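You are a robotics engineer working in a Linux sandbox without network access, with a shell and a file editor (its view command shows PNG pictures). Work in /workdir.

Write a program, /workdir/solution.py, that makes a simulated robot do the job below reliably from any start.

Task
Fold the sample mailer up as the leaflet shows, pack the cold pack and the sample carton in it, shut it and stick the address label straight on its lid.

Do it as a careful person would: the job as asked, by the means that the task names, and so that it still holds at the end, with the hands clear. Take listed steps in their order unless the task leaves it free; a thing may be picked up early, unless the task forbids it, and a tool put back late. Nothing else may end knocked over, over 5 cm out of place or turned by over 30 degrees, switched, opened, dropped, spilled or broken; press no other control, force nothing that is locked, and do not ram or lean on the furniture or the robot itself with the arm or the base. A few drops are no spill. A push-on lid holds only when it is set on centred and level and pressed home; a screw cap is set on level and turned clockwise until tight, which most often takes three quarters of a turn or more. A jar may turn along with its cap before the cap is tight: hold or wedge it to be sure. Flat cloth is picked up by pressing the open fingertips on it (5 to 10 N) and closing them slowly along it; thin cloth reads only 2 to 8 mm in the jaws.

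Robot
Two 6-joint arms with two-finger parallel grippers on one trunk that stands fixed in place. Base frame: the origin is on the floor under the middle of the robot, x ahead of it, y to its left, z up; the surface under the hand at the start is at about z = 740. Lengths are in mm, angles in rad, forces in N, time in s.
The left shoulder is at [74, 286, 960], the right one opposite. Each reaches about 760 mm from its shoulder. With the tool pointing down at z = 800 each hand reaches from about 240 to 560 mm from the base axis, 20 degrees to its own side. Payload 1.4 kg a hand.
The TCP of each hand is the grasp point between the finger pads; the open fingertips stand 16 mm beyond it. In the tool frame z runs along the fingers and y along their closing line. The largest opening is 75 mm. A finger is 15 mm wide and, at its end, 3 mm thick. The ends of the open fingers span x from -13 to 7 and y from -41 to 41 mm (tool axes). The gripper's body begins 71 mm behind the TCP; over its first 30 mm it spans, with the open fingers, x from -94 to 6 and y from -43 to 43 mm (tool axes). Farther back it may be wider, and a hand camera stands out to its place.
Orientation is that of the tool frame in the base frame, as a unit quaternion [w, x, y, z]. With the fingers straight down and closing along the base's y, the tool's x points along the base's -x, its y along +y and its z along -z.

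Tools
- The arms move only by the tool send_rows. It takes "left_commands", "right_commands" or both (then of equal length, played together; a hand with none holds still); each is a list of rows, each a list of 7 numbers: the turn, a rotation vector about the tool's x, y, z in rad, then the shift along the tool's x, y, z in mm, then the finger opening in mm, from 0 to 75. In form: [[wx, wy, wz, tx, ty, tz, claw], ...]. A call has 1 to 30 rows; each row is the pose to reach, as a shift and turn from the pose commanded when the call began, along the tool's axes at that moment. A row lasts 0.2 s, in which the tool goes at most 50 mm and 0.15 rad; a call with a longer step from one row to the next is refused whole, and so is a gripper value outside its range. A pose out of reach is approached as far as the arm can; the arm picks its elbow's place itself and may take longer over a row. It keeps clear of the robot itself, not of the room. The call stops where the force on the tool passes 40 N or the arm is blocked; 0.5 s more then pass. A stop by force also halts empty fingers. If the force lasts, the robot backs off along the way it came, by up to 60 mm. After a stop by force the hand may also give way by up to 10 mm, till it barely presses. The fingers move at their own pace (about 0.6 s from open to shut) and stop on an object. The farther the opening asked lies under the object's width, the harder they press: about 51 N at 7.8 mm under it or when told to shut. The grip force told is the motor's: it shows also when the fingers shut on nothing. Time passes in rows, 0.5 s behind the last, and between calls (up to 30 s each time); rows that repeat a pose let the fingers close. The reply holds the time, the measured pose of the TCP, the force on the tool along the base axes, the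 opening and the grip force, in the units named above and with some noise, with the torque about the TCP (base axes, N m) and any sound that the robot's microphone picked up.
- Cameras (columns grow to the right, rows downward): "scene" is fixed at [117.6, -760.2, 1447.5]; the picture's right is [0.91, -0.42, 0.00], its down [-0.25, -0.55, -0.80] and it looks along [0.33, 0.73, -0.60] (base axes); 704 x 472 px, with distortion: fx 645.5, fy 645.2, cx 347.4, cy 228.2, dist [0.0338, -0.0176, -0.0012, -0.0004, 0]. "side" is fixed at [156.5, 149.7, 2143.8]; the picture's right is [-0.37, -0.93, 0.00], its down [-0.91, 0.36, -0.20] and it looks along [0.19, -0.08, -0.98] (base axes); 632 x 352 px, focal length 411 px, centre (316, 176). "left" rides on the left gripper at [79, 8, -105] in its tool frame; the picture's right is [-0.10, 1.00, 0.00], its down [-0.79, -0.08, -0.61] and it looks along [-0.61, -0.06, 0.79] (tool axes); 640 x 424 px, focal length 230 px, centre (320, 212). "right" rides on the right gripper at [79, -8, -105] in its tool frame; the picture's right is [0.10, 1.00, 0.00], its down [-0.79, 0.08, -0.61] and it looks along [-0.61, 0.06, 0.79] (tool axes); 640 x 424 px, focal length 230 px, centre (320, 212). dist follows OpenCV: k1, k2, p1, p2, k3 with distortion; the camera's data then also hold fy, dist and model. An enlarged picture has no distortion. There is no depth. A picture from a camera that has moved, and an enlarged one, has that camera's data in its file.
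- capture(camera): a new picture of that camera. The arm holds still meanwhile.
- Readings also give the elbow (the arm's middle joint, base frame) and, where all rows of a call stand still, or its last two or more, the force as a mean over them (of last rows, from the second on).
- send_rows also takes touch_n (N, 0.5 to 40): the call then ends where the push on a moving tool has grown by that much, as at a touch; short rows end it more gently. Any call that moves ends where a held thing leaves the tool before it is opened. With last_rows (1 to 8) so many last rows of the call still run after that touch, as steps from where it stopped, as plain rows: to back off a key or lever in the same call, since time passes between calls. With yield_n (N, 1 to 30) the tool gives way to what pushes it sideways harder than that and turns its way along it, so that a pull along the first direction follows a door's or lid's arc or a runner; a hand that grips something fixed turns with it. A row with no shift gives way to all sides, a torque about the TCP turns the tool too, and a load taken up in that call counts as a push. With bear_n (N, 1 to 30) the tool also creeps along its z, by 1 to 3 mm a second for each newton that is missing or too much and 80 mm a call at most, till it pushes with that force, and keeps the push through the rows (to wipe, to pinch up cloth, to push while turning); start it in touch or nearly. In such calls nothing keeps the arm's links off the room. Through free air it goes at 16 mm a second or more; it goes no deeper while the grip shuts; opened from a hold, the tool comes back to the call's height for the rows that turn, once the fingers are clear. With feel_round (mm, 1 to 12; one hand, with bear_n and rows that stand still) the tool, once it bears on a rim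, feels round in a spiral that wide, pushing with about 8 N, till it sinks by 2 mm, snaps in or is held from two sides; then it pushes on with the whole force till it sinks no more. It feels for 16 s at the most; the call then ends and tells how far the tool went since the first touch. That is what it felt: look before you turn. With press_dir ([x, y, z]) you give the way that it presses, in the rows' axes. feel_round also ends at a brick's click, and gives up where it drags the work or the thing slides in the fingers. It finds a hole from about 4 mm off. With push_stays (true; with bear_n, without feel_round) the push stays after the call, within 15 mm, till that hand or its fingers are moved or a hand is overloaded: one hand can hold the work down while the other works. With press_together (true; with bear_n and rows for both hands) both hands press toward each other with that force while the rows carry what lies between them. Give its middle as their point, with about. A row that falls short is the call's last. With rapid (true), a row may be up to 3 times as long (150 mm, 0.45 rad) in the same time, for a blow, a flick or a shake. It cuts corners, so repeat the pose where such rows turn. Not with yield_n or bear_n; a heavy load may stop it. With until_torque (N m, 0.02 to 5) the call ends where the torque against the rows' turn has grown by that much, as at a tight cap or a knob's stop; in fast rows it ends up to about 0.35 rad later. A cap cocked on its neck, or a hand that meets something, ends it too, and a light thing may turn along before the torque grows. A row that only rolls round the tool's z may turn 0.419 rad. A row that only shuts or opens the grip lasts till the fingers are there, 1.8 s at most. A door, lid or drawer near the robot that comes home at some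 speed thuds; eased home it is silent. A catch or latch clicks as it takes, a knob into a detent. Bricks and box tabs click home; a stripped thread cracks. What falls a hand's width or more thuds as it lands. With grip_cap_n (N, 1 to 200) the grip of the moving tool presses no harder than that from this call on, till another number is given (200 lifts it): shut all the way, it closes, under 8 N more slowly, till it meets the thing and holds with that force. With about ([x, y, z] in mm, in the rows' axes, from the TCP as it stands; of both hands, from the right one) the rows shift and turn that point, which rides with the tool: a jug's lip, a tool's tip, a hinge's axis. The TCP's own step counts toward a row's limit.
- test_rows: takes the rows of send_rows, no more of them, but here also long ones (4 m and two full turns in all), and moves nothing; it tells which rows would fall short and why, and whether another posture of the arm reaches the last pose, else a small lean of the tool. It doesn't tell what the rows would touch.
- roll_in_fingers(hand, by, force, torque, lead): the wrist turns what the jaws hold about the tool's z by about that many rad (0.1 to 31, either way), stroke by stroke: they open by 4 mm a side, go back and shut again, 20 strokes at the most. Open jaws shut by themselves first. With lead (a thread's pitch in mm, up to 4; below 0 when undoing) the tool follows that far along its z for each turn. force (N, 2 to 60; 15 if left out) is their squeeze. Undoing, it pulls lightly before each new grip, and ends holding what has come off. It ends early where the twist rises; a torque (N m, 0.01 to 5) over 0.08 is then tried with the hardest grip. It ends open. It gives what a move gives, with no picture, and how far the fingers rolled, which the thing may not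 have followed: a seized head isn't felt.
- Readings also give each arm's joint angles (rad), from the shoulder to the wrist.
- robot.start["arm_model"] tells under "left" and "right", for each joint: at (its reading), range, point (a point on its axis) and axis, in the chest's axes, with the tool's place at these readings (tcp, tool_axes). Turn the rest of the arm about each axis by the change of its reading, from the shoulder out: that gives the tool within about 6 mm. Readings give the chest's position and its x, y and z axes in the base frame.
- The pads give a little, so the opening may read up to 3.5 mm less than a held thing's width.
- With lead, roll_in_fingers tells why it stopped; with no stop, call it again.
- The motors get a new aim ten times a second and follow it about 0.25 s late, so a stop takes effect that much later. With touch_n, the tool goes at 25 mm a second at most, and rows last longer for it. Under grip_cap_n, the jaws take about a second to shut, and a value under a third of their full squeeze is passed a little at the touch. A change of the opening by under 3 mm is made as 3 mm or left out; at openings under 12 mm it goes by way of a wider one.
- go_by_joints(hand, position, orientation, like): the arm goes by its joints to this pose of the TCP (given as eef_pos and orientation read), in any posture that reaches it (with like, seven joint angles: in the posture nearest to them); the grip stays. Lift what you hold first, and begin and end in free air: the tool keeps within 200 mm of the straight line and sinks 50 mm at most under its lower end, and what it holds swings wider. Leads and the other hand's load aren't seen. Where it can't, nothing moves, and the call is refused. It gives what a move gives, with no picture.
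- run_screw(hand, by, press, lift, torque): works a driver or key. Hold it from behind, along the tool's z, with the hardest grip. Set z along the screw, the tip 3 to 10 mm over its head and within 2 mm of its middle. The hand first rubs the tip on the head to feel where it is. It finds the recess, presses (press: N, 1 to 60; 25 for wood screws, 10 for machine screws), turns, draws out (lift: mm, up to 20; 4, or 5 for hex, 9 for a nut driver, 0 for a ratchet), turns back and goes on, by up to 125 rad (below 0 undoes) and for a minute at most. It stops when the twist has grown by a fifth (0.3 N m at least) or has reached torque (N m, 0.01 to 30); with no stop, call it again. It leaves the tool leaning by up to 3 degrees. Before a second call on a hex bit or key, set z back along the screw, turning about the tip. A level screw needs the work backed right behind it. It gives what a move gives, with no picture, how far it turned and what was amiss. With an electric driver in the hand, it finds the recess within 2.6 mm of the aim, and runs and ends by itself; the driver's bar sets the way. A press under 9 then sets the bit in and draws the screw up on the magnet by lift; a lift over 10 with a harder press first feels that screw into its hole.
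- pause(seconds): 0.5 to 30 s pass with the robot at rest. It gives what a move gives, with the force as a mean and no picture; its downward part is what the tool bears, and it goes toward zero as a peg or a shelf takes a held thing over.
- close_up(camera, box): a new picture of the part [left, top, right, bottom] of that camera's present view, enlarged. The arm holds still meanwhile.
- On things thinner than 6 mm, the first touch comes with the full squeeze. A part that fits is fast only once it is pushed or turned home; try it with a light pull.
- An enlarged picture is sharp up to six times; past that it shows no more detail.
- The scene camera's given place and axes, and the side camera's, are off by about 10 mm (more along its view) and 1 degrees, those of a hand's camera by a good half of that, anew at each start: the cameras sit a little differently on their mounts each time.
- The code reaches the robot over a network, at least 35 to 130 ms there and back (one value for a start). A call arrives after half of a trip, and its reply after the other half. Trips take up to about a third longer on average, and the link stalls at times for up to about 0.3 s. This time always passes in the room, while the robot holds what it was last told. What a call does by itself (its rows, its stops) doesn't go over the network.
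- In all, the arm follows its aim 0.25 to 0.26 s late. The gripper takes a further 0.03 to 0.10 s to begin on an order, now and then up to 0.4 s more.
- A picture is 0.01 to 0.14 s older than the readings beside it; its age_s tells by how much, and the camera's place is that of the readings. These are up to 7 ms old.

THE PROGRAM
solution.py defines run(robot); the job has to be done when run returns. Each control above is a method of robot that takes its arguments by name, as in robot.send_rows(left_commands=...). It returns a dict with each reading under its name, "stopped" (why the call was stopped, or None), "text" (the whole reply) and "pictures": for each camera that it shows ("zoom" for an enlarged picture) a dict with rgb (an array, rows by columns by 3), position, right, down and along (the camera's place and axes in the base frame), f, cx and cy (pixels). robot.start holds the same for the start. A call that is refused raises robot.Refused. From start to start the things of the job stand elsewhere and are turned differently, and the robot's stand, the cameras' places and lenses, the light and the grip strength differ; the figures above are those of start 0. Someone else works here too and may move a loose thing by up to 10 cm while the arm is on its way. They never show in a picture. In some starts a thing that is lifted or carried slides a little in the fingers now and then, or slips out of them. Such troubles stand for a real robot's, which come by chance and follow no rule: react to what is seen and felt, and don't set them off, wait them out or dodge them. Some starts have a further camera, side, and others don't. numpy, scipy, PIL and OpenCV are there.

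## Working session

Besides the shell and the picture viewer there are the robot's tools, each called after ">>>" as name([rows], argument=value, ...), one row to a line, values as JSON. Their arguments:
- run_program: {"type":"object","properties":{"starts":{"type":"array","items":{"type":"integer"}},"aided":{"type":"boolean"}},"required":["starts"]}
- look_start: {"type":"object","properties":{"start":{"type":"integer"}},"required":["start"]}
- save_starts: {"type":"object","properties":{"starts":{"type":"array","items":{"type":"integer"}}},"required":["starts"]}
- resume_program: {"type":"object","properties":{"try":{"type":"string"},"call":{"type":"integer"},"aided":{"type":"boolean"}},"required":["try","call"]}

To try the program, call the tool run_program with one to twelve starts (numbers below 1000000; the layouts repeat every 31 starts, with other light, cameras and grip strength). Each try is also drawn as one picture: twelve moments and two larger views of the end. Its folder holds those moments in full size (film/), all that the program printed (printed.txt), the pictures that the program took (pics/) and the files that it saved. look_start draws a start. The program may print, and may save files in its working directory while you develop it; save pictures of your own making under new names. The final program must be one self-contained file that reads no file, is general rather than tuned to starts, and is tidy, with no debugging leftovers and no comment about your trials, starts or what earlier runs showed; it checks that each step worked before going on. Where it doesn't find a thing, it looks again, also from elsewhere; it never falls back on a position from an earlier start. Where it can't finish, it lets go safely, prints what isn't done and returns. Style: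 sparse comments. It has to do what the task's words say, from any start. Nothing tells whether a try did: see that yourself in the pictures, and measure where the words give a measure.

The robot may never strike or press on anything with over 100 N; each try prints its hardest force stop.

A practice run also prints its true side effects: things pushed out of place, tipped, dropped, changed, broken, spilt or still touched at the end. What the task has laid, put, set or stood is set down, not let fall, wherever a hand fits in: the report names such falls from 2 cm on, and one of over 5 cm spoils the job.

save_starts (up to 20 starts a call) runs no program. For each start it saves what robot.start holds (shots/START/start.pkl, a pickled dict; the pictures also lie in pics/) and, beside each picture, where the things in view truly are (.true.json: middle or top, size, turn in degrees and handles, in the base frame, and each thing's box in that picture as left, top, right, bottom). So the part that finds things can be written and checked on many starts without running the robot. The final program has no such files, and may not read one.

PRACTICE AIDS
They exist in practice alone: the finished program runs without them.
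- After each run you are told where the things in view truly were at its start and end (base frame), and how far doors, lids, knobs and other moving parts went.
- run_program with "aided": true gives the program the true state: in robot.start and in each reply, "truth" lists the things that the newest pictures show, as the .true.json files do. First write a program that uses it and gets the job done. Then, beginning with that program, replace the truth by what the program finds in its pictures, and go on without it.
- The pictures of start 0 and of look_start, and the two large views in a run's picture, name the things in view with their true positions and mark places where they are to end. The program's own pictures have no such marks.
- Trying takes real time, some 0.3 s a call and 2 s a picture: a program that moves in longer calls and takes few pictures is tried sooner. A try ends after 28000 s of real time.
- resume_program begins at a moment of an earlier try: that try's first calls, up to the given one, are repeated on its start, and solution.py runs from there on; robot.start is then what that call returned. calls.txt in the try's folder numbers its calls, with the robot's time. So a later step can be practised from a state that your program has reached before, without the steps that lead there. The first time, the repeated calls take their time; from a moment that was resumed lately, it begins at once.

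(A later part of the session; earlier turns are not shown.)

```bash
cd /workdir; cat src/a_geom.py src/b_arm.py
```

```text
"""Folds the sample mailer, packs it, shuts it and sticks the address label on its lid."""
import contextlib
import functools
import re

import cv2
import numpy as np
from scipy.sparse.csgraph import dijkstra
from scipy.spatial.transform import Rotation

HANDS = ("left", "right")
SIDE = {"left": 1, "right": -1}
TABLE = 740.0
CARD = 2.7
UP = np.array([0.0, 0.0, 1.0])


class Trouble(Exception):
    """A step that could not be done."""


class Miss(Trouble):
    """A try that went wrong and has left the hand free for another."""


# ---------------------------------------------------------------- geometry

def vec(*v):
    return np.array(v, float)


def unit(v):
    return np.asarray(v, float) / np.linalg.norm(v)


def rot(v):
    return cv2.Rodrigues(np.asarray(v, float))[0]


def rotvec(R):
    return Rotation.from_matrix(R).as_rotvec()


def rx(deg):
    return rot([np.radians(deg), 0, 0])


def ry(deg):
    return rot([0, np.radians(deg), 0])


def rz(deg):
    return rot([0, 0, np.radians(deg)])


def pose(R=np.eye(3), p=(0, 0, 0)):
    T = np.eye(4)
    T[:3, :3], T[:3, 3] = R, p
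    return T


def shift(*p):
    return pose(p=p)


def twist(v):
    return pose(rot(v[:3]), v[3:6])


def inv(T):
    return pose(T[:3, :3].T, -T[:3, :3].T @ T[:3, 3])


def tf(T, X):
    return np.asarray(X, float) @ T[:3, :3].T + T[:3, 3]


def flat(x, y, yaw, z=TABLE):
    return pose(rz(yaw), (x, y, z))


def about(point, R):
    return shift(*point) @ pose(R) @ shift(*-vec(*point))


def raised(T, height):
    return shift(0, 0, height) @ T


def backed(T, distance):
    return T @ shift(0, 0, -distance)


def yaw_of(T):
    return np.degrees(np.arctan2(T[1, 0], T[0, 0]))


def wrap(deg, period=360):
    return (deg + period / 2) % period - period / 2


def between(A, B, s):
    return pose(A[:3, :3] @ rot(s * rotvec(A[:3, :3].T @ B[:3, :3])), A[:3, 3] + s * (B[:3, 3] - A[:3, 3]))


def apart(A, B):
    return np.linalg.norm(B[:3, 3] - A[:3, 3]), np.linalg.norm(rotvec(A[:3, :3].T @ B[:3, :3]))


def best(options):
    """The option with the highest score, which comes first in it."""
    return max(options, key=lambda option: option[0])


def line(A, B, step, turn=0.11):
    d, a = apart(A, B)
    n = max(1, int(np.ceil(max(d / step, a / turn))))
    return [between(A, B, (i + 1) / n) for i in range(n)]


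# ---------------------------------------------------------------- arm kinematics
# Poses are those of the tip frame: tool axes, origin between the ends of the fingers.

LOW = vec(-2.583, -1.536, 0.035, -1.536, 0.035, -2.059)
HIGH = vec(3.019, 2.059, 3.054, 1.536, 3.107, 2.059)
Q0 = vec(0, 0, np.pi / 2, np.pi / 2, np.pi / 2, 0)
JOINTS = np.array([[0, 0, 0], [20, 0, 0], [20, 0, 264], [265, 0, 324], [265, 0, 250], [265, 0, 214.7]], float)
MASSES = ((1, 1.47, (20, 0, 132)), (2, 0.98, (140, 0, 318)), (3, 0.47, (295, 0, 272)),
          (4, 0.40, (265, 0, 245)), (5, 0.65, (265, 0, 170)))
DOWN = np.diag([-1.0, 1.0, -1.0])
TIP = shift(0, 0, 16)
STIFFNESS = vec(80, 80, 80, 10, 10, 10)


def shoulder(hand):
    return vec(60, 300 * SIDE[hand], 960)


def links(hand, q):
    """The links' displacements from the reference posture, and the joints' points and axes."""
    s = SIDE[hand]
    axes = np.array([[0, 0, -s], [0, 1, 0], [0, 1, 0], [0, 1, 0], [s, 0, 0], [0, 0, s]], float)
    T, frames, points, dirs = pose(p=shoulder(hand)), [], [], []
    for P, axis, angle in zip(JOINTS, axes, q - Q0):
        points.append(tf(T, P))
        dirs.append(T[:3, :3] @ axis)
        R = rot(axis * angle)
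        T = T @ pose(R, P - R @ P)
        frames.append(T)
    return frames, np.array(points), np.array(dirs)


def forward(hand, q):
    return links(hand, q)[0][-1] @ pose(DOWN, (221, 0, 67.7))


def inverse(hand, T):
    s, R = SIDE[hand], T[:3, :3]
    W = T[:3, 3] - 44 * R[:, 0] - 182.3 * R[:, 2] - shoulder(hand)
    azimuth = np.arctan2(W[1], W[0])
    L = rot([0, 0, -azimuth]) @ R @ DOWN
    pitch, lean, roll = np.arctan2(L[0, 2], L[2, 2]), -np.arcsin(np.clip(L[1, 2], -1, 1)), np.arctan2(L[1, 0], L[1, 1])
    r, z = np.hypot(W[0], W[1]) - 20 + 74 * np.sin(pitch), W[2] + 74 * np.cos(pitch)
    upper, lower = 264, np.hypot(245, 60)
    cosine = (r * r + z * z - upper ** 2 - lower ** 2) / (2 * upper * lower)
    if abs(cosine) > 1:
        return None
    bend = np.arccos(cosine)
    q2 = np.arctan2(r, z) - np.arctan2(lower * np.sin(bend), upper + lower * np.cos(bend))
    q3 = bend - np.arctan2(245, 60)
    return vec(-s * azimuth, q2, q3, pitch - q2 - q3, s * lean, s * roll) + Q0


def margin(hand, T):
    """How far, in rad, the joints stay from their ends at this pose; 100 mm of spare reach count as one."""
    q = inverse(hand, T)
    return -1.0 if q is None else min((q - LOW).min(), (HIGH - q).min(), 5.13 - 5.16 * np.cos((q[2] - 0.24) / 2))


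def posture(hand, T):
    """The joint angles for a pose. Where the arm is a little too short for it, the hand leans about its tip."""
    axis = unit(np.cross(T[:3, :3] @ (44, 0, 256), T[:3, 3] - shoulder(hand)))
    for lean in np.arange(0, 0.3, 0.005):
        q = inverse(hand, pose(rot(lean * axis) @ T[:3, :3], T[:3, 3]))
        if q is not None and q[2] > 0.48:
            return q
    raise Trouble(f"the {hand} hand does not reach {T[:3, 3].round()}")


def swing(hand, A, B):
    """The poses from A to B with all joints turning evenly."""
    a, b = posture(hand, A), posture(hand, B)
    n = int(max(abs(b - a).max() / 0.11, apart(A, B)[0] / 40)) + 1
    return [forward(hand, a + (b - a) * (i + 1) / n) for i in range(n)]


def gravity(hand, q):
    frames, points, dirs = links(hand, q)
    torque = np.zeros(6)
    for k, mass, centre in MASSES:
        arm = tf(frames[k], centre) - points[:k + 1]
        torque[:k + 1] += 9.81e-3 * mass * (arm[:, 0] * dirs[:k + 1, 1] - arm[:, 1] * dirs[:k + 1, 0])
    return torque


def jacobian(hand, q):
    """Metres of tip travel per rad, one row a joint."""
    frames, points, dirs = links(hand, q)
    return np.cross(dirs, tf(frames[-1], (221, 0, 67.7)) - points) / 1000


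def camera_mount(hand):
    s = SIDE[hand]
    z = unit([-0.6103, -0.0593 * s, 0.79])
    x = vec(-0.0973 * s, 0.9953, 0)
    x = unit(x - z * (x @ z))
    return pose(np.stack([x, np.cross(z, x), z], 1) @ rx(0.08), (79.1, 7.6 * s, -121.1))


# ---------------------------------------------------------------- motion

FLEX = np.radians([0, 0.05, 0.1, 0.38, 0.6, 0])
LASH = np.radians([0.175, 0.11, 0.03, 0.095, 0.125, 0.12])


class Arm:
    """One arm: its calibration, and commands that lead the joints by their friction."""

    def __init__(self, hand):
        self.hand = hand
        self.offsets = np.zeros(6)
        self.base = np.eye(4)
        self.mount = camera_mount(hand)
        self.friction, self.trim = np.ones(6), np.zeros(6)
        self.bias = vec(0, -4, 2, 0, 0, 0) / 1000
        self.sense = np.zeros(6)
        self.claw, self.astray = 75.0, False
        self.q = self.aim = self.command = self.goal = None
        self.force = np.zeros(3)
        self.gap = 75.0

    def band(self, q):
        return self.friction * vec(7, 3 + 2.2 * abs(gravity(self.hand, q)[1]), 13, 15, 14.5, 15.5) / 1000 + self.trim

    def error(self, q, sense):
        return self.offsets + FLEX * gravity(self.hand, q) - LASH * sense

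    def true(self, q=None):
        q = self.q if q is None else q
        return self.base @ forward(self.hand, q + self.error(q, self.sense))

    def solids(self):
        """Boxes round the fingers, the gripper, its camera and the links."""
        q, half = self.q + self.error(self.q, self.sense), self.gap / 2
        T, frames = self.true(), [self.base @ F for F in links(self.hand, q)[0]]
        fingers = [solid(T, (back, s * (half - 1), -far), (8, s * (half + thick), -near)) for s in (-1, 1)
                   for back, thick, near, far in ((-14, 8, -1, 18), (-28, 14, 18, 42), (-62, 22, 42, 87))]
        return fingers + [
            solid(T, (-94, -52, -125), (6, 52, -80)), solid(T, (-80, -36, -230), (-8, 36, -125)),
            solid(T, (6, -22, -138), (96, 22, -108)), solid(frames[3], (230, -38, 220), (325, 38, 360)),
            solid(frames[2], (-20, -38, 240), (290, 38, 360)), solid(frames[1], (-25, -45, -40), (65, 45, 290))]

    def solve(self, T):
        q = posture(self.hand, inv(self.base) @ T)
        return q - self.error(q, 0)

    def lead(self, T, force):
        """The joint command that brings the tip to T and makes it push with the force."""
        q = self.solve(T)
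        step = q + LASH * self.sense - self.aim
        self.sense = np.where(step * self.sense < -0.0015, -self.sense, np.where(self.sense == 0, np.sign(step), self.sense))
        q = q + LASH * self.sense
        self.aim = np.where((q - self.aim) * self.sense > 0, q, self.aim)
        self.goal, self.force = T, force
        push = jacobian(self.hand, q) @ force / STIFFNESS
        return np.clip(q + self.band(q) * self.sense + self.bias + push, LOW + 0.005, HIGH - 0.005)

    def learn(self, travel):
        """Refines the friction of the joints that have just run freely."""
        lag = self.command - self.q
        wrong = lag - self.band(self.q) * self.sense - self.bias
        ran = (travel * self.sense > 0.02) & (abs(wrong) < 0.02)
        self.friction += np.where(ran, 0.15 * wrong * self.sense * self.friction / self.band(self.q), 0)
        self.bias += np.where(ran, 0.15 * wrong, 0)


class Rig:
    """Both arms and the cameras."""

    def __init__(self, robot):
        self.robot = robot
        self.arms = {hand: Arm(hand) for hand in HANDS}
        self.mounts = {name: np.eye(4) for name in robot.start["pictures"] if name not in HANDS}
        self.gains = {name: grey_gains(picture["rgb"]) for name, picture in robot.start["pictures"].items()}
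        self.heard = ""
        self.take(robot.start)
        for hand, arm in self.arms.items():
            arm.aim = arm.command = arm.q
            arm.goal = arm.true()
        self.lenses = {name: View(picture, name, self) for name, picture in robot.start["pictures"].items()}

    def take(self, reply):
        self.reply = reply
        self.heard += "".join(row for row in reply["text"].splitlines() if row.startswith("heard"))
        for hand, arm in self.arms.items():
            arm.q = np.delete(reply[hand + "_joint angles"], 2)
            arm.gap = reply[hand + "_finger_gap"]

    def tip(self, hand):
        return self.arms[hand].true()

    def shortfall(self, hand):
        """The force that would still be needed to bring the tip to its goal."""
        arm = self.arms[hand]
        J = jacobian(hand, arm.q)
        give = 1000 * J.T @ (J / STIFFNESS[:, None])
        return np.linalg.solve(give + 1.5 * np.eye(3), (arm.goal - arm.true())[:3, 3])

    def jump(self, hand, T):
        """Goes by the joints; this also tells the commanded pose anew."""
        arm = self.arms[hand]
        q = arm.solve(T)
        tcp = forward(hand, q) @ inv(TIP)
        self.take(self.robot.go_by_joints(
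            hand=hand, position=tcp[:3, 3].tolist(), like=np.insert(q, 2, 0).tolist(),
            orientation=np.roll(Rotation.from_matrix(tcp[:3, :3]).as_quat(), 1).tolist()))
        arm.command, arm.aim, arm.goal, arm.force = q, arm.q, T, np.zeros(3)
        arm.sense, arm.astray = np.sign(q - arm.q), False

    def send(self, commands, **options):
        """Plays joint commands, each with an opening, as rows of both hands together."""
        count = max(len(c) for c in commands.values())
        last = {hand: (self.arms[hand].command, self.arms[hand].claw) for hand in commands}
        steps = []
        for i in range(count):
            now = {hand: c[min(i, len(c) - 1)] for hand, c in commands.items()}
            spans = [apart(forward(h, last[h][0]) @ inv(TIP), forward(h, now[h][0]) @ inv(TIP)) for h in now]
            n = int(max(max(d / 46, a / 0.138) for d, a in spans)) + 1
            for k in range(1, n + 1):
                steps.append({h: (last[h][0] + (now[h][0] - last[h][0]) * k / n, now[h][1]) for h in now})
            last = now
        for i in range(0, len(steps), 30):
            chunk, rows = steps[i:i + 30], {}
            for hand in commands:
                origin = TIP @ inv(forward(hand, self.arms[hand].command))
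                moves = [(origin @ forward(hand, s[hand][0]) @ inv(TIP), s[hand][1]) for s in chunk]
                rows[hand + "_commands"] = [[*rotvec(D[:3, :3]).tolist(), *D[:3, 3].tolist(), float(c)] for D, c in moves]
            self.take(self.robot.send_rows(**rows, **options))
            for hand in commands:
                self.arms[hand].command, self.arms[hand].claw = chunk[-1][hand]
            if self.reply["stopped"]:
                return self.recover(steps[i:])
            short = [self.arms[hand] for hand in commands if f"{hand} hand out of reach" in self.reply["text"]]
            for arm in short:
                arm.command, arm.aim, arm.goal, arm.astray = arm.q + arm.band(arm.q) * arm.sense + arm.bias, arm.q, arm.true(), True
            if short:
                return False
        return True

    def recover(self, steps):
        """After a stop both arms are told where they are. The steps go on if only a thing has left the fingers."""
        slip = re.search(r"row (\d+).*left the tool", self.reply["stopped"])
        rest = steps[min(int(slip[1]), len(steps) - 1):] if slip else [{}]
        commands = {hand: [step.get(hand, (arm.command, arm.claw)) for step in rest] for hand, arm in self.arms.items()}
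        for hand, arm in self.arms.items():
            arm.command, arm.astray = arm.q, True
            if not slip and hand in steps[0]:
                arm.aim, arm.goal = arm.q, arm.true()
        return bool(slip) and self.send(commands)

    def follow(self, hand, legs, free=False, brace=None, **options):
        """Moves the hand through legs made by to(); the hand named as brace pushes back."""
        arm, rows, pushes = self.arms[hand], [], []
        arm.aim, claw = arm.q if free else arm.aim, arm.claw
        for T, step, force, opening, hold in legs:
            T = arm.goal if T is None else T
            claw, begin = claw if opening is None else opening, arm.force
            poses = line(arm.goal, T, step, min(0.11, 0.02 + 0.006 * step)) if step else swing(hand, arm.goal, T)
            poses = poses if len(poses) > 1 or np.linalg.norm(force - begin) < 4 else poses * 2
            for i, P in enumerate(poses):
                rows.append((arm.lead(P, begin + (force - begin) * (i + 1) / len(poses)), claw))
                pushes.append(arm.force)
            rows += rows[-1:] * hold
            pushes += pushes[-1:] * hold
        commands = {hand: rows}
        if brace:
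            holder = self.arms[brace]
            commands[brace] = [(holder.lead(holder.goal, vec(*(-0.55 * push[:2]), holder.force[2])), holder.claw) for push in pushes]
        done = self.send(commands, **options)
        if done and free:
            arm.learn(rows[-1][0] - rows[max(0, len(rows) - 4)][0])
        return done

    def settle(self, hand, within=1.0):
        """Takes out what is left of the error in free air, with each joint's friction as it shows right here."""
        arm = self.arms[hand]
        for _ in range(3):
            if np.linalg.norm(arm.true()[:3, 3] - arm.goal[:3, 3]) < within:
                break
            band = arm.band(arm.q) - arm.trim
            arm.trim = np.clip((arm.command - arm.q - arm.bias) * arm.sense - band, -0.45 * band, 0.6 * band)
            arm.aim = arm.q
            self.send({hand: [(arm.lead(arm.goal, arm.force), arm.claw)] * 2})

    def wait(self, seconds):
        self.take(self.robot.pause(seconds=seconds))

    def look(self, camera):
        return View(self.robot.capture(camera=camera)["pictures"][camera], camera, self)

    def zoom(self, camera, points):
        """An enlarged picture that takes in the points, or None where the camera does not face them."""
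        lens = self.lenses[camera]
        place = self.tip(camera) @ self.arms[camera].mount if camera in HANDS else self.mounts[camera] @ lens.told
        X = tf(inv(place), points)
        uv, size = lens.pixels(X), vec(*lens.size)
        if np.mean((X[:, 2] > 20) & lens.inside(uv)) < 0.2:
            return None
        low, high = np.clip(uv.min(0), 0, size), np.clip(uv.max(0), 0, size)
        half = size * np.clip(((high - low) / size).max(), 0.2, 1) / 2
        middle = np.clip((low + high) / 2, half, size - half)
        box = np.r_[middle - half, middle + half].round().astype(int).tolist()
        return View(self.robot.close_up(camera=camera, box=box)["pictures"]["zoom"], camera, self)


def to(T=None, step=30, force=(0, 0, 0), claw=None, hold=0):
    """A leg of a path: its end, mm a row (0: by the joints), the push at its end, the opening, rows of rest."""
    return T, step, vec(*force), claw, hold
```

```bash
cd /workdir; cat src/e_box.py src/f_room.py src/f_way.py
```

```text
# ---------------------------------------------------------------- the mailer

def mirrored(points, s):
    return np.array([(s * x, y) for x, y in points], float)


def whole(half):
    return np.array(half + [(-x, y) for x, y in half[::-1]], float)


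EAR = [(85, 62), (136, 62), (140.4, 65.8), (140.4, 103.5), (115.1, 117.4), (85, 119.4)]
WING = [(76.7, 123.5), (86, 125.3), (94, 128.7), (104, 135.7), (114.2, 146.2), (123.8, 159.3), (131.8, 172.4),
        (131.8, 210.2), (76.7, 230)]
INNER = [(158.1, -56), (220.1, -52.8), (220.1, 52.8), (158.1, 56)]

# Each panel: its parent, a point of its crease, the way from the crease into it, its outline. All as they lie flat.
PANELS = {
    "floor": (None, (0, 0), (1, 0), rectangle(-88.2, 88.2, -59, 59)),
    "front": ("floor", (0, -59), (0, -1), whole([(86.3, -59), (86.3, -121.3)] + HALF[4:0:-1])),
    "back": ("floor", (0, 59), (0, 1), rectangle(-86.3, 86.3, 59, 122.2)),
    "lid": ("back", (0, 122.2), (0, 1), rectangle(-78, 78, 122.2, 236.8)),
    "tuck": ("lid", (0, 236.8), (0, 1), whole([(73, 236.8)] + HALF[-5:])),
}
for hand_name, sign in (("left", -1), ("right", 1)):
    PANELS.update({
        hand_name + " front ear": ("front", (85 * sign, 0), (sign, 0), mirrored(EAR, sign) * (1, -1)),
        hand_name + " back ear": ("back", (85 * sign, 0), (sign, 0), mirrored(EAR, sign)),
        hand_name + " outer": ("floor", (88.2 * sign, 0), (sign, 0), mirrored(rectangle(88.2, 151.4, -60.3, 60.3), sign)),
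        hand_name + " top": (hand_name + " outer", (151.4 * sign, 0), (sign, 0), mirrored(rectangle(151.4, 158.1, -56, 56), sign)),
        hand_name + " inner": (hand_name + " top", (158.1 * sign, 0), (sign, 0), mirrored(INNER, sign)),
        hand_name + " wing": ("lid", (76.7 * sign, 0), (sign, 0), mirrored(WING, sign)),
    })


def frame(panel, angles):
    """Where a panel's flat coordinates go, in the mailer's frame, with the creases at these angles."""
    parent, (x, y), (dx, dy), _ = PANELS[panel]
    if parent is None:
        return np.eye(4)
    R, P = rot(np.radians(angles.get(panel, 0)) * vec(dy, -dx, 0)), vec(x, y, CARD / 2)
    return frame(parent, angles) @ pose(R, P - R @ P)


def spot(panel, angles, x, y, z=CARD / 2):
    return tf(frame(panel, angles), (x, y, z))


def tool(point, heading=90.0, tilt=0.0, roll=0.0, lean=0.0):
    """A tip pose in the mailer's frame, for the left hand.

    The fingers tilt so that they point toward heading, and lean to its left. With no roll the jaws close across that
    heading and the camera is underneath; roll turns the hand counterclockwise as seen from above.
    """
    return pose(rz(heading) @ ry(-tilt) @ rx(lean) @ rz(roll) @ DOWN, point)


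def for_hand(hand, T):
    """The left hand's pose, or its mirror image for the right hand."""
    return T if hand == "left" else np.diag([-1.0, 1, 1, 1]) @ T @ np.diag([1.0, -1, 1, 1])


@functools.cache
def hull(gap, depth=0):
    """Points on the hand, in the tip frame, from that far behind the tip on."""
    points = [(x, s * (gap / 2 + thick), -d) for d in range(depth, 88, 8) for s in (-1, 1) for thick in (0, 3 + 0.2 * d)
              for x in np.linspace(7, -13 - 0.75 * max(0, d - 25), 2 + d // 25)]
    points += [(x, y, z) for x in np.linspace(-94, 6, 5) for y in np.linspace(-52, 52, 5) for z in (-87, -117)]
    points += [(35 * np.cos(a) - 44, 35 * np.sin(a), z) for a in np.arange(8) * np.pi / 4 for z in range(-130, -231, -25)]
    points += [(x, 0, -125) for x in (20, 40)] + [(79 + x, y, z - 121) for x in (-16, 16) for y in (-20, 20) for z in (-16, 12)]
    return np.array(points, float)


# ---------------------------------------------------------------- the room

class Block:
    """An upright box on the table: its pose, its half sizes, its height."""

    def __init__(self, place, half, height):
        self.place, self.half, self.height = place, vec(*half), height

    def beside(self, P):
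        """Level distances of points from it, negative inside."""
        d = abs((P[..., :2] - self.place[:2, 3]) @ self.place[:2, :2]) - self.half
        return np.linalg.norm(np.maximum(d, 0), axis=-1) + np.minimum(d.max(-1), 0)

    def solid(self):
        return solid(self.place, (*-self.half, -100), (*self.half, self.height))


class Room:
    """What the hands and the blank have to keep clear of."""

    def __init__(self):
        self.blocks = {"feeder": Block(flat(500, -340, 0), (270, 280), 80), "leaflet": Block(flat(800, 0, 0), (160, 500), 260)}
        self.edge, self.overhang, self.under = flat(250, 0, 0), [], None

    def inland(self, P):
        return (P - self.edge[:2, 3]) @ self.edge[:2, 0]

    def solids(self, but=None):
        return TRUNK + self.overhang + [block.solid() for name, block in self.blocks.items() if name != but]


# ---------------------------------------------------------------- pushing the flat blank

CENTRE, SPREAD = vec(0, 58), 150.0
# Seats for a fingertip in the outline: the place, the open side, how far off it a push may point.
SEATS = [((0, -117), -90, 55), ((0, 298), 90, 10)] + [
    ((s * x, y), 90 + s * (side - 90), cone) for s in (-1, 1) for (x, y), side, cone in (
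        ((147, -66), -45, 55), ((147, 66), 45, 55), ((103, 126), 20, 80), ((80, 238), 35, 45), ((200, -60), -90, 10),
        ((200, 60), 90, 10), ((226, 0), 0, 10), ((79, 262), 0, 10), ((138, 192), 0, 10), ((70, -127), -90, 10))]
RIM = edge_points([OUTLINE], 22, 4)[0]


def carried(states, points):
    """Points of the blank for states (x, y, yaw in rad)."""
    c, s = np.cos(states[..., 2:]), np.sin(states[..., 2:])
    return np.stack([states[..., :1] + c * points[..., 0] - s * points[..., 1],
                     states[..., 1:2] + s * points[..., 0] + c * points[..., 1]], -1)


def strokes():
    """Every push: its seat, the seat's open side, and the blank's path in its own frame."""
    seats, sides, paths = [], [], []
    for point, side, cone in SEATS:
        for off in np.linspace(-cone, cone, 3 + 2 * int(cone / 20)):
            f, r = rz(side + 180 + off)[:2, 0], np.subtract(point, CENTRE)
            w = (r[0] * f[1] - r[1] * f[0]) / SPREAD ** 2 + 1e-7
            pole = CENTRE + vec(-f[1], f[0]) / w
            speed = abs(w) * np.linalg.norm(point - pole)
            for length in (10, 20, 35, 60, 100, 160, 240)[:7 if cone > 10 else 5]:
                a = np.linspace(0, 1, 7) * length * w / speed
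                turned = carried(np.c_[0 * a, 0 * a, a], pole[None])[:, 0]
                seats.append(point), sides.append(rz(side)[:2, 0]), paths.append(np.c_[pole - turned, a])
    return np.array(seats, float), np.array(sides), np.array(paths)


def plan_strokes(room, M, goal, depth=5, width=30):
    """First strokes of the best ways found to push the blank from M to goal, the best one first."""
    seats, sides, paths = strokes()
    target = vec(*tf(goal, (*CENTRE, 0))[:2], np.radians(yaw_of(goal)))

    def crowding(states):
        rim = carried(states, RIM)
        total = np.maximum(0, 55 - room.inland(carried(states, CENTRE[None])[..., 0, :])) / 10
        for block in room.blocks.values():
            total = total + np.maximum(0, 14 - block.beside(rim).min(-1)) / (10 if block.height > 40 else 25)
        return total

    def remainder(states):
        away = np.linalg.norm(carried(states, CENTRE[None])[..., 0, :] - target[:2], axis=-1)
        off = np.hypot(away, 150 * wrap(states[..., 2] - target[2], 2 * np.pi))
        return off / 60 + 1.5 * np.clip((off - 6) / 10, 0, 1)

    states, spent, first = vec(*M[:2, 3], np.radians(yaw_of(M)))[None], np.zeros(1), None
    least = np.full(len(paths), np.inf)
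    for _ in range(depth):
        ways = np.concatenate([carried(states[:, None], paths[None, ..., :2]), (states[:, None, None, 2] + paths[..., 2])[..., None]], -1)
        tips = np.concatenate([carried(ways[:, :, 0], (seats + 24 * sides)[None, :, None]),
                               carried(ways[:, :, ::2], seats[None, :, None, None])[..., 0, :]], 2)
        reach = np.min([np.maximum(abs(np.linalg.norm(tips - shoulder(h)[:2], axis=-1) - 380).max(-1), 110) for h in HANDS], 0)
        fit = (reach < 190) & (room.inland(tips).min(-1) > 14) & (tips[..., 0].min(-1) > 228)
        for block in room.blocks.values():
            fit &= block.beside(tips).min(-1) > (50 if block.height > 40 else 24)
        node, stroke = np.nonzero(fit)
        ends = ways[node, stroke, -1]
        cost = spent[node] + 0.6 + (reach[node, stroke] - 110) / 200
        kept = np.argsort(cost + remainder(ends))[:25 * width]
        node, stroke, ends, cost = node[kept], stroke[kept], ends[kept], cost[kept]
        cost += np.maximum(0, crowding(ways[node, stroke, 2::2]).max(-1) - 0.9 * crowding(states)[node])
        origin = stroke if first is None else first[node]
        np.minimum.at(least, origin, cost + remainder(ends))
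        order = np.argsort(cost + remainder(ends))
        cells = np.round(ends[order] / (25, 25, 0.15))
        kept = order[np.sort(np.unique(cells, axis=0, return_index=True)[1])[:width]]
        states, spent, first = ends[kept], cost[kept], origin[kept]
    return [(seats[k], sides[k], paths[k]) for k in np.argsort(least)[:12] if np.isfinite(least[k])]


def reaching(hand, point, roll):
    """A tip pose at a point near the table, leaning outward as far as its distance asks."""
    d = point[:2] - shoulder(hand)[:2]
    return tool(point, np.degrees(np.arctan2(d[1], d[0])), np.clip((np.linalg.norm(d) - 370) / 5, 0, 42), roll)


def stroke_poses(room, M, seat, side, path):
    """The hand that suits a stroke best and its poses: above, down, seated, along. None if neither can."""
    points = [(*(seat + 24 * side), 70), (*(seat + 24 * side), -1)] + [(*p, -1) for p in carried(path, seat[None])[:, 0]]
    options = []
    for hand in HANDS:
        for roll in range(-90, 91, 30):
            poses = [reaching(hand, p, roll) @ shift(3 * abs(roll) / 90, 0, 0) for p in tf(M, points)]
            if inverse(hand, poses[1]) is not None:
                options.append((ease(hand, poses, room.solids(), hull(0)) - abs(roll) / 900 - np.linalg.norm(poses[4][:3, 3] - shoulder(hand)) / 2000, hand, poses))
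    return max((o for o in options if o[0] > -0.15), key=lambda o: o[0], default=(0, None, None))[1:]


def overlook(solids, hand, point, height=130):
    """A pose from which the hand's camera sees the point well, or None where there is no room for one."""
    d = point[:2] - shoulder(hand)[:2]
    options = [(-9, None)]
    for pitch in range(0, 46, 9):
        for turn in (0, -25, 25, -50, 50):
            T = tool((0, 0, 0), np.degrees(np.arctan2(d[1], d[0])) + turn, pitch)
            C = T @ camera_mount(hand)
            gaze = C[:3, 2] - 0.25 * C[:3, 1]
            T[:3, 3] = point + vec(0, 0, height) - (C[:3, 3] - gaze * (height + C[2, 3]) / gaze[2]) * (1, 1, 0)
            if margin(hand, T) > 0.05 and distances(body(hand, inverse(hand, T), hull(60)), solids) > 25:
                options.append((ease(hand, [T], solids, hull(60)) - pitch / 150 - abs(turn) / 200, T))
    return best(options)[1]


# ---------------------------------------------------------------- ways through free air

def solid(T, low, high):
    """A box between two corners in the frame T: the inverse of its middle's pose, and its half sizes."""
    low, high = vec(*low), vec(*high)
    return inv(T @ shift(*(low + high) / 2)), abs(high - low) / 2


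BEAM = solid(np.eye(4), (-75, -436, 805), (170, 436, 865))
TRUNK = [(BEAM[0], BEAM[1] + 11)] + [solid(shift(*shoulder(hand)), (-62, -62, -100), (62, 62, 50)) for hand in HANDS]
TABLETOP = solid(np.eye(4), (0, -900, 600), (1200, 900, TABLE))


def mailer_solids(M, angles):
    return [solid(M @ frame(name, angles), (*outline.min(0), 0), (*outline.max(0), CARD)) for name, (*_, outline) in PANELS.items()]


def body(hand, q, points):
    """Points of the tip frame, and some on the wrist and forearm, in the base frame."""
    frames = links(hand, q)[0]
    wrist = [(x, y, z) for x in (230, 325) for y in (-38, 38) for z in (220, 290, 360)]
    forearm = [(x, y, z) for x in range(50, 250, 45) for y in (-35, 35) for z in (290, 360)]
    return np.vstack([tf(frames[-1] @ pose(DOWN, (221, 0, 67.7)), points), tf(frames[3], wrist), tf(frames[2], forearm)])


def distances(points, solids):
    """For each cloud of points, its least distance from the boxes, negative inside."""
    least = np.full(points.shape[:-2], np.inf)
    for F, half in solids:
        d = abs(tf(F, points)) - half
        least = np.minimum(least, (np.linalg.norm(np.maximum(d, 0), axis=-1) + np.minimum(d.max(-1), 0)).min(-1))
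    return least


def ease(hand, poses, solids, points):
    """1 where the joints and these points of the hand have ample room in all poses, under 0 where they have none."""
    joints = (min(margin(hand, T) for T in poses) - 0.05) / 0.3
    return joints if joints < 0 else min(1, joints, distances(np.array([tf(T, points) for T in poses]), solids).min() / 25)


def plan_way(hand, A, B, solids, gap, load=None):
    """Poses to swing through from A to B that leave room to the solids, B the last."""
    points = hull(gap) if load is None else np.vstack([hull(gap), load])
    rng = np.random.default_rng(1)
    a, b = posture(hand, A), posture(hand, B)
    vias = [shift(dx, 0, dz) @ T @ shift(0, 0, -back) for T in (A, B) for dx, dz, back in (
        (0, 0, 40), (0, 0, 90), (0, 40, 0), (0, 100, 0), (0, 180, 0), (-70, 40, 0), (0, 60, 60))]
    vias += [shift(*rng.normal((-20, 60 * SIDE[hand], 70), 80)) @ between(A, B, rng.uniform()) for _ in range(70)]
    nodes = np.array([a, b] + [inverse(hand, T) for T in vias + [park(hand)] if margin(hand, T) > 0.08])
    room = distances(np.array([body(hand, q, points) for q in nodes]), solids)
    kept = np.r_[0, 1, 2 + np.flatnonzero(room[2:] > min(20, room[:2].min() + 5))]
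    nodes, room = nodes[kept], np.minimum(room[kept], 28)
    tips = np.array([forward(hand, q)[:3, 3] for q in nodes])
    cost = np.maximum(np.linalg.norm(tips - tips[:, None], axis=-1), 250 * abs(nodes - nodes[:, None]).max(-1)) + 30
    checked = set()
    while True:
        before = dijkstra(cost, indices=0, return_predecessors=True)[1]
        way = [1]
        while way[0] != 0:
            way.insert(0, before[way[0]])
        fresh = [(i, j) for i, j in zip(way, way[1:]) if (i, j) not in checked]
        if not fresh or len(checked) > 500:
            return [forward(hand, nodes[i]) for i in way[1:]]
        for i, j in fresh:
            s = np.linspace(0, 1, int(cost[i, j] / 18) + 2)
            left = distances(np.array([body(hand, nodes[i] + t * (nodes[j] - nodes[i]), points) for t in s]), solids)
            wanted = np.minimum(28, 0.15 * cost[i, j] * np.minimum(s, 1 - s) + np.where(s < 0.5, room[i], room[j]) - 3)
            cost[i, j] = cost[j, i] = cost[i, j] + 3 * np.sum(np.maximum(0, wanted - left) ** 2)
            checked |= {(i, j), (j, i)}
```

```bash
cd /workdir; cat src/g_bench.py
```

```text
# ---------------------------------------------------------------- working on the mailer

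# N mm a degree that the creases take while they spring.
STIFF = {"front": 5.5, "back": 5.5, "lid": 4.7, "tuck": 4.4, "ear": 1.7, "outer": 3.5, "top": 3.5, "inner": 3.5, "wing": 3.2}
FINGER = np.array([(x, s * (3 + 0.2 * d), -d) for d in range(0, 50, 2) for s in (-1, 1) for x in (7, 0, -8 - 0.2 * d)], float)


def insisting(failure, tries=3):
    """Makes a step that tells whether it has worked be repeated until it has."""
    def wrap_step(step):
        @functools.wraps(step)
        def repeated(*args):
            for _ in range(tries):
                with contextlib.suppress(Miss):
                    if step(*args):
                        return
            raise Trouble(failure)
        return repeated
    return wrap_step


def other(hand):
    return HANDS[hand == "left"]


def hinged(y, angle):
    return about((0, y, 0), rx(angle))


def against(panel, angles, x, y, *attitude):
    """The pose in which the shut fingers touch the panel's outer face at this place."""
    T = tool(spot(panel, angles, x, y, 0), *attitude)
    F = frame(panel, angles)
    points, outline = tf(inv(F) @ T, FINGER), PANELS[panel][3].astype(np.float32)
    depth = max([z for x, y, z in points if cv2.pointPolygonTest(outline, (x, y), False) >= 0], default=0)
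    return shift(*(-depth * F[:3, 2])) @ T


class Bench:
    """Moves given in the mailer's frame for the left hand; the right hand makes their mirror image."""

    def __init__(self, robot):
        self.rig, self.room = Rig(robot), Room()
        self.M, self.angles = None, dict.fromkeys(CREASES, 0.0)
        self.survey, self.things = Survey(self.rig), {}
        self.stages, self.sites, self.swept, self.stage = None, None, None, 0
        self.watching, self.pull, self.fetching = set(), 2.0, False

    def moment(self, crease, angle):
        """What it takes to bend a crease this far from where it rests."""
        return STIFF[crease.split()[-1]] * max(0, min(angle - self.angles[crease], 0.443 * angle + 5))

    def bent(self, crease, angle):
        """Notes the set that a crease keeps after being bent this far."""
        self.angles[crease] = max(self.angles[crease], 0.557 * (angle - 9))

    def axes(self, hand):
        return self.M[:3, :3] * (SIDE[hand], 1, 1)

    def place(self, hand, T):
        return self.M @ for_hand(hand, T)

    def tip(self, hand):
        return for_hand(hand, inv(self.M) @ self.rig.tip(hand))

    def goal(self, hand):
        return for_hand(hand, inv(self.M) @ self.rig.arms[hand].goal)

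    def gap(self, hand):
        return self.rig.arms[hand].gap

    def pinches(self, hand):
        """Whether the shut fingers have card between them."""
        return self.rig.arms[hand].claw == 0 and 1 < self.gap(hand) < 12

    def do(self, hand, legs, free=False, braced=False, **options):
        """Follows legs; when braced, the other hand pushes back as it holds the mailer."""
        legs = [(None if T is None else self.place(hand, T), step, self.axes(hand) @ force, claw, hold)
                for T, step, force, claw, hold in legs]
        return self.rig.follow(hand, legs, free, other(hand) if braced else None, **options)

    def solids(self, hand, but=None):
        """All that this hand has to keep clear of."""
        return [TABLETOP] + self.room.solids(but) + mailer_solids(self.M, self.angles) + self.rig.arms[other(hand)].solids()

    def carry(self, hand, T, load=None, claw=None):
        """Takes the hand through free air to a pose given in the base frame; tells whether it has got there."""
        arm, idle, self.watching = self.rig.arms[hand], self.watching - {hand}, set()
        for watcher in idle:
            self.travel(watcher, park(watcher))
        if arm.astray:
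            with contextlib.suppress(self.rig.robot.Refused):
                self.rig.jump(hand, arm.goal)
        arm.trim, gap = np.zeros(6), round(max(arm.gap, claw or 0))
        way = plan_way(hand, arm.goal, T, self.solids(hand), gap, load)
        done = self.rig.follow(hand, [to(P, 0, claw=claw) for P in way] + [to()], free=True)
        if abs(arm.command - arm.q).max() > 0.07:
            arm.goal, arm.astray, done = arm.true(), True, False
        return done

    def travel(self, hand, T, claw=None):
        there = max(apart(T, self.rig.arms[hand].goal)) < 0.01 and claw in (None, self.rig.arms[hand].claw)
        if not (there or self.carry(hand, T, claw=claw) or self.carry(hand, T, claw=claw)):
            raise Trouble(f"the {hand} hand was stopped on its way")

    def held(self):
        return any(arm.force.any() or self.pinches(hand) for hand, arm in self.rig.arms.items())

    def lies_still(self):
        """Whether the cameras, as they now stand, show the mailer where it was."""
        M, _, share = fit_mailer(self.pictures(35), self.M, self.angles, ())
        distance, turn = apart(M, self.M)
        return share > 0.52 and distance < 5 and turn < 0.045

    def approach(self, hand, claw, start, *legs):
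        """Travels to a pose in the mailer's frame, makes sure that the mailer is still there, and goes on in free air."""
        for last in (False, True):
            if not self.held():
                fetch(self, 35)
            self.travel(hand, self.place(hand, start), claw)
            if last or self.held() or self.lies_still():
                break
            self.look([hand])
        if not self.do(hand, legs, free=True) or apart(self.tip(hand), self.goal(hand))[0] > 12:
            self.do(hand, [to(leg[0], 12) for leg in legs[-2::-1] if leg[0] is not None] + [to(start, 15)])
            self.look([hand])
            raise Miss(f"something is in the {hand} hand's way")

    def eased(self, hand):
        """Legs that take the push off."""
        return [to(force=self.axes(hand).T @ self.rig.arms[hand].force * 0.4), to()]

    @insisting("the mailer could not be held down")
    def hold(self, hand, T, force):
        """Sets the shut fingers down at T and bears on it."""
        self.lift_off(hand)
        self.approach(hand, 0, raised(T, 45), to(raised(T, 12), 20))
        return self.do(hand, [to(T, 4), to(force=-force / 2 * UP), to(force=-force * UP, hold=1)])

    def lift_off(self, hand, height=30):
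        if self.rig.arms[hand].force.any():
            self.do(hand, self.eased(hand) + [to(raised(self.goal(hand), height), 12)])

    def let_go(self, hand, claw=30, distance=75):
        self.do(hand, self.eased(hand) + [to(claw=claw, hold=3), to(backed(self.goal(hand), distance), 12)], grip_cap_n=200)

    def sweep(self, hand, stages, step=5):
        """Follows stages of (pose, panel axes, push in those axes), adding what the push falls short."""
        extra = np.zeros(3)
        for stage in stages:
            self.do(hand, [to(T, step, R @ (push + extra)) for T, R, push in stage], braced=True)
            _, R, push = stage[-1]
            short = R.T @ self.axes(hand).T @ self.rig.shortfall(hand)
            extra = np.clip(extra + 0.8 * short, (-2, -2, -0.6 * push[2]), (2, 2, 2 + 0.6 * push[2]))

    def next_stage(self):
        self.stage += 1

    def off_site(self, within):
        distance, turn = apart(self.M, self.sites[self.stage])
        return max(distance, 180 * turn) > within

    def shove(self, hand, press=12):
        """Takes the mailer to its site with the hand that grips it; tells whether the hand still has it."""
        site = self.sites[self.stage]
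        for _ in range(2):
            if self.off_site(9) and self.pinches(hand):
                self.travel(other(hand), park(other(hand)))
                grip = pose(self.goal(hand)[:3, :3], self.tip(hand)[:3, 3])
                there = for_hand(hand, inv(self.M) @ site @ for_hand(hand, grip))
                self.do(hand, self.eased(hand) + [to(raised(grip, 5), 3), to(raised(there, 5), 7, hold=1)])
                self.M = site if self.pinches(hand) else between(self.M, site, 0.5)
                if self.pinches(hand):
                    self.rig.settle(hand, 2)
                    self.do(hand, [to(grip, 3, hold=1), to(force=-press * UP, hold=1)])
                    self.look([other(hand)])
        return self.pinches(hand)

    def move_on(self, hand, take, press=12):
        """Brings the mailer to the site of the next stage. Where it slips from the hand, it is taken anew."""
        self.next_stage()
        for _ in range(3):
            if self.shove(hand, press):
                return self.do(hand, [to(force=-press * UP, hold=1)])
            self.let_go(hand, 38)
            self.look(HANDS, "front")
            take(self, hand)
        raise Trouble("the mailer slips from the fingers")

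    def lookout(self, hand, headings=(15, 30, 0, 45)):
        """Takes the hand to where its camera sees the mailer from the side and above."""
        options = []
        for k, heading in enumerate(headings):
            for back, height in ((105, 215), (140, 200), (70, 250), (200, 190)):
                T = self.place(hand, shift(0, 20, 0) @ pose(rz(heading)) @ tool((-back, 0, height), 0, 22))
                options.append((ease(hand, [T], self.solids(hand), hull(60)) - k / 30 - abs(back - 105) / 700, T))
        T, watching, self.watching = best(options)[1], self.watching, set()
        if apart(T, self.rig.arms[hand].goal)[0] > 30:
            self.travel(hand, T, 60)
        self.watching = watching | {hand}

    def pictures(self, room):
        points = np.vstack([mailer_points(self.M, self.angles) + d for d in room * np.vstack([np.eye(3), -np.eye(3)[:2]])])
        return [view for view in (self.rig.zoom(name, points) for name in (*HANDS, *self.rig.mounts)) if view]

    def look(self, hands, *loose):
        """Finds the mailer's place and angles anew; the hands named are free to go and look.

        With no hand free, unclear pictures leave all as it was expected.
        """
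        for far, headings in ((False, (15, 30, 0, 45)), (True, (15, 30, 0, 45)), (True, (60, 75, 45))):
            for hand in hands:
                self.lookout(hand, headings)
            M, angles, share = fit_mailer(self.pictures(130 if far else 35), self.M, self.angles, loose, far)
            if share > 0.52:
                self.M, self.angles = M, angles
            if share > 0.52 or not hands:
                return
        raise Trouble("the mailer does not lie as expected")


class StandIn:
    """A rig that moves nothing, on which all goes well, and which notes the poses asked of it."""

    def __init__(self):
        self.arms, self.poses, self.heard = {hand: Arm(hand) for hand in HANDS}, [], ""
        for hand, arm in self.arms.items():
            arm.goal = park(hand)

    def follow(self, hand, legs, *_, **__):
        arm = self.arms[hand]
        for T, _, force, claw, _ in legs:
            arm.goal, arm.claw = arm.goal if T is None else T, arm.claw if claw is None else claw
            arm.force, arm.gap, self.heard = force, max(arm.claw, CARD), "click"
            if not any(h == hand and max(apart(P, arm.goal) * vec(1, 100)) < 14 for h, P, _ in self.poses):
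                self.poses.append((hand, arm.goal, round(arm.claw)))
        return True

    def tip(self, hand):
        return self.arms[hand].goal

    def shortfall(self, hand):
        return np.zeros(3)

    def settle(self, *_):
        pass

    def wait(self, _):
        pass


class Rehearsal(Bench):
    """Goes through the folding without the robot, to learn the poses of each stage and the room that it takes."""

    def __init__(self, steps):
        self.rig, self.M, self.angles, self.stage = StandIn(), np.eye(4), dict.fromkeys(CREASES, 0.0), 0
        self.stages, self.fetching = [(self.rig.poses, mailer_points(self.M, self.angles))], False
        for step in steps:
            step(self)

    def next_stage(self):
        self.rig.poses = [(hand, arm.goal, round(arm.claw)) for hand, arm in self.rig.arms.items() if arm.force.any()]
        self.stages.append((self.rig.poses, mailer_points(self.M, self.angles)))

    def off_site(self, _):
        return False

    def shove(self, *_):
        return True

    def lies_still(self):
        return True

    def travel(self, hand, T, claw=None):
        self.rig.follow(hand, [to(T, claw=claw)])

    def lookout(self, *_):
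        pass

    def look(self, *_):
        pass
```

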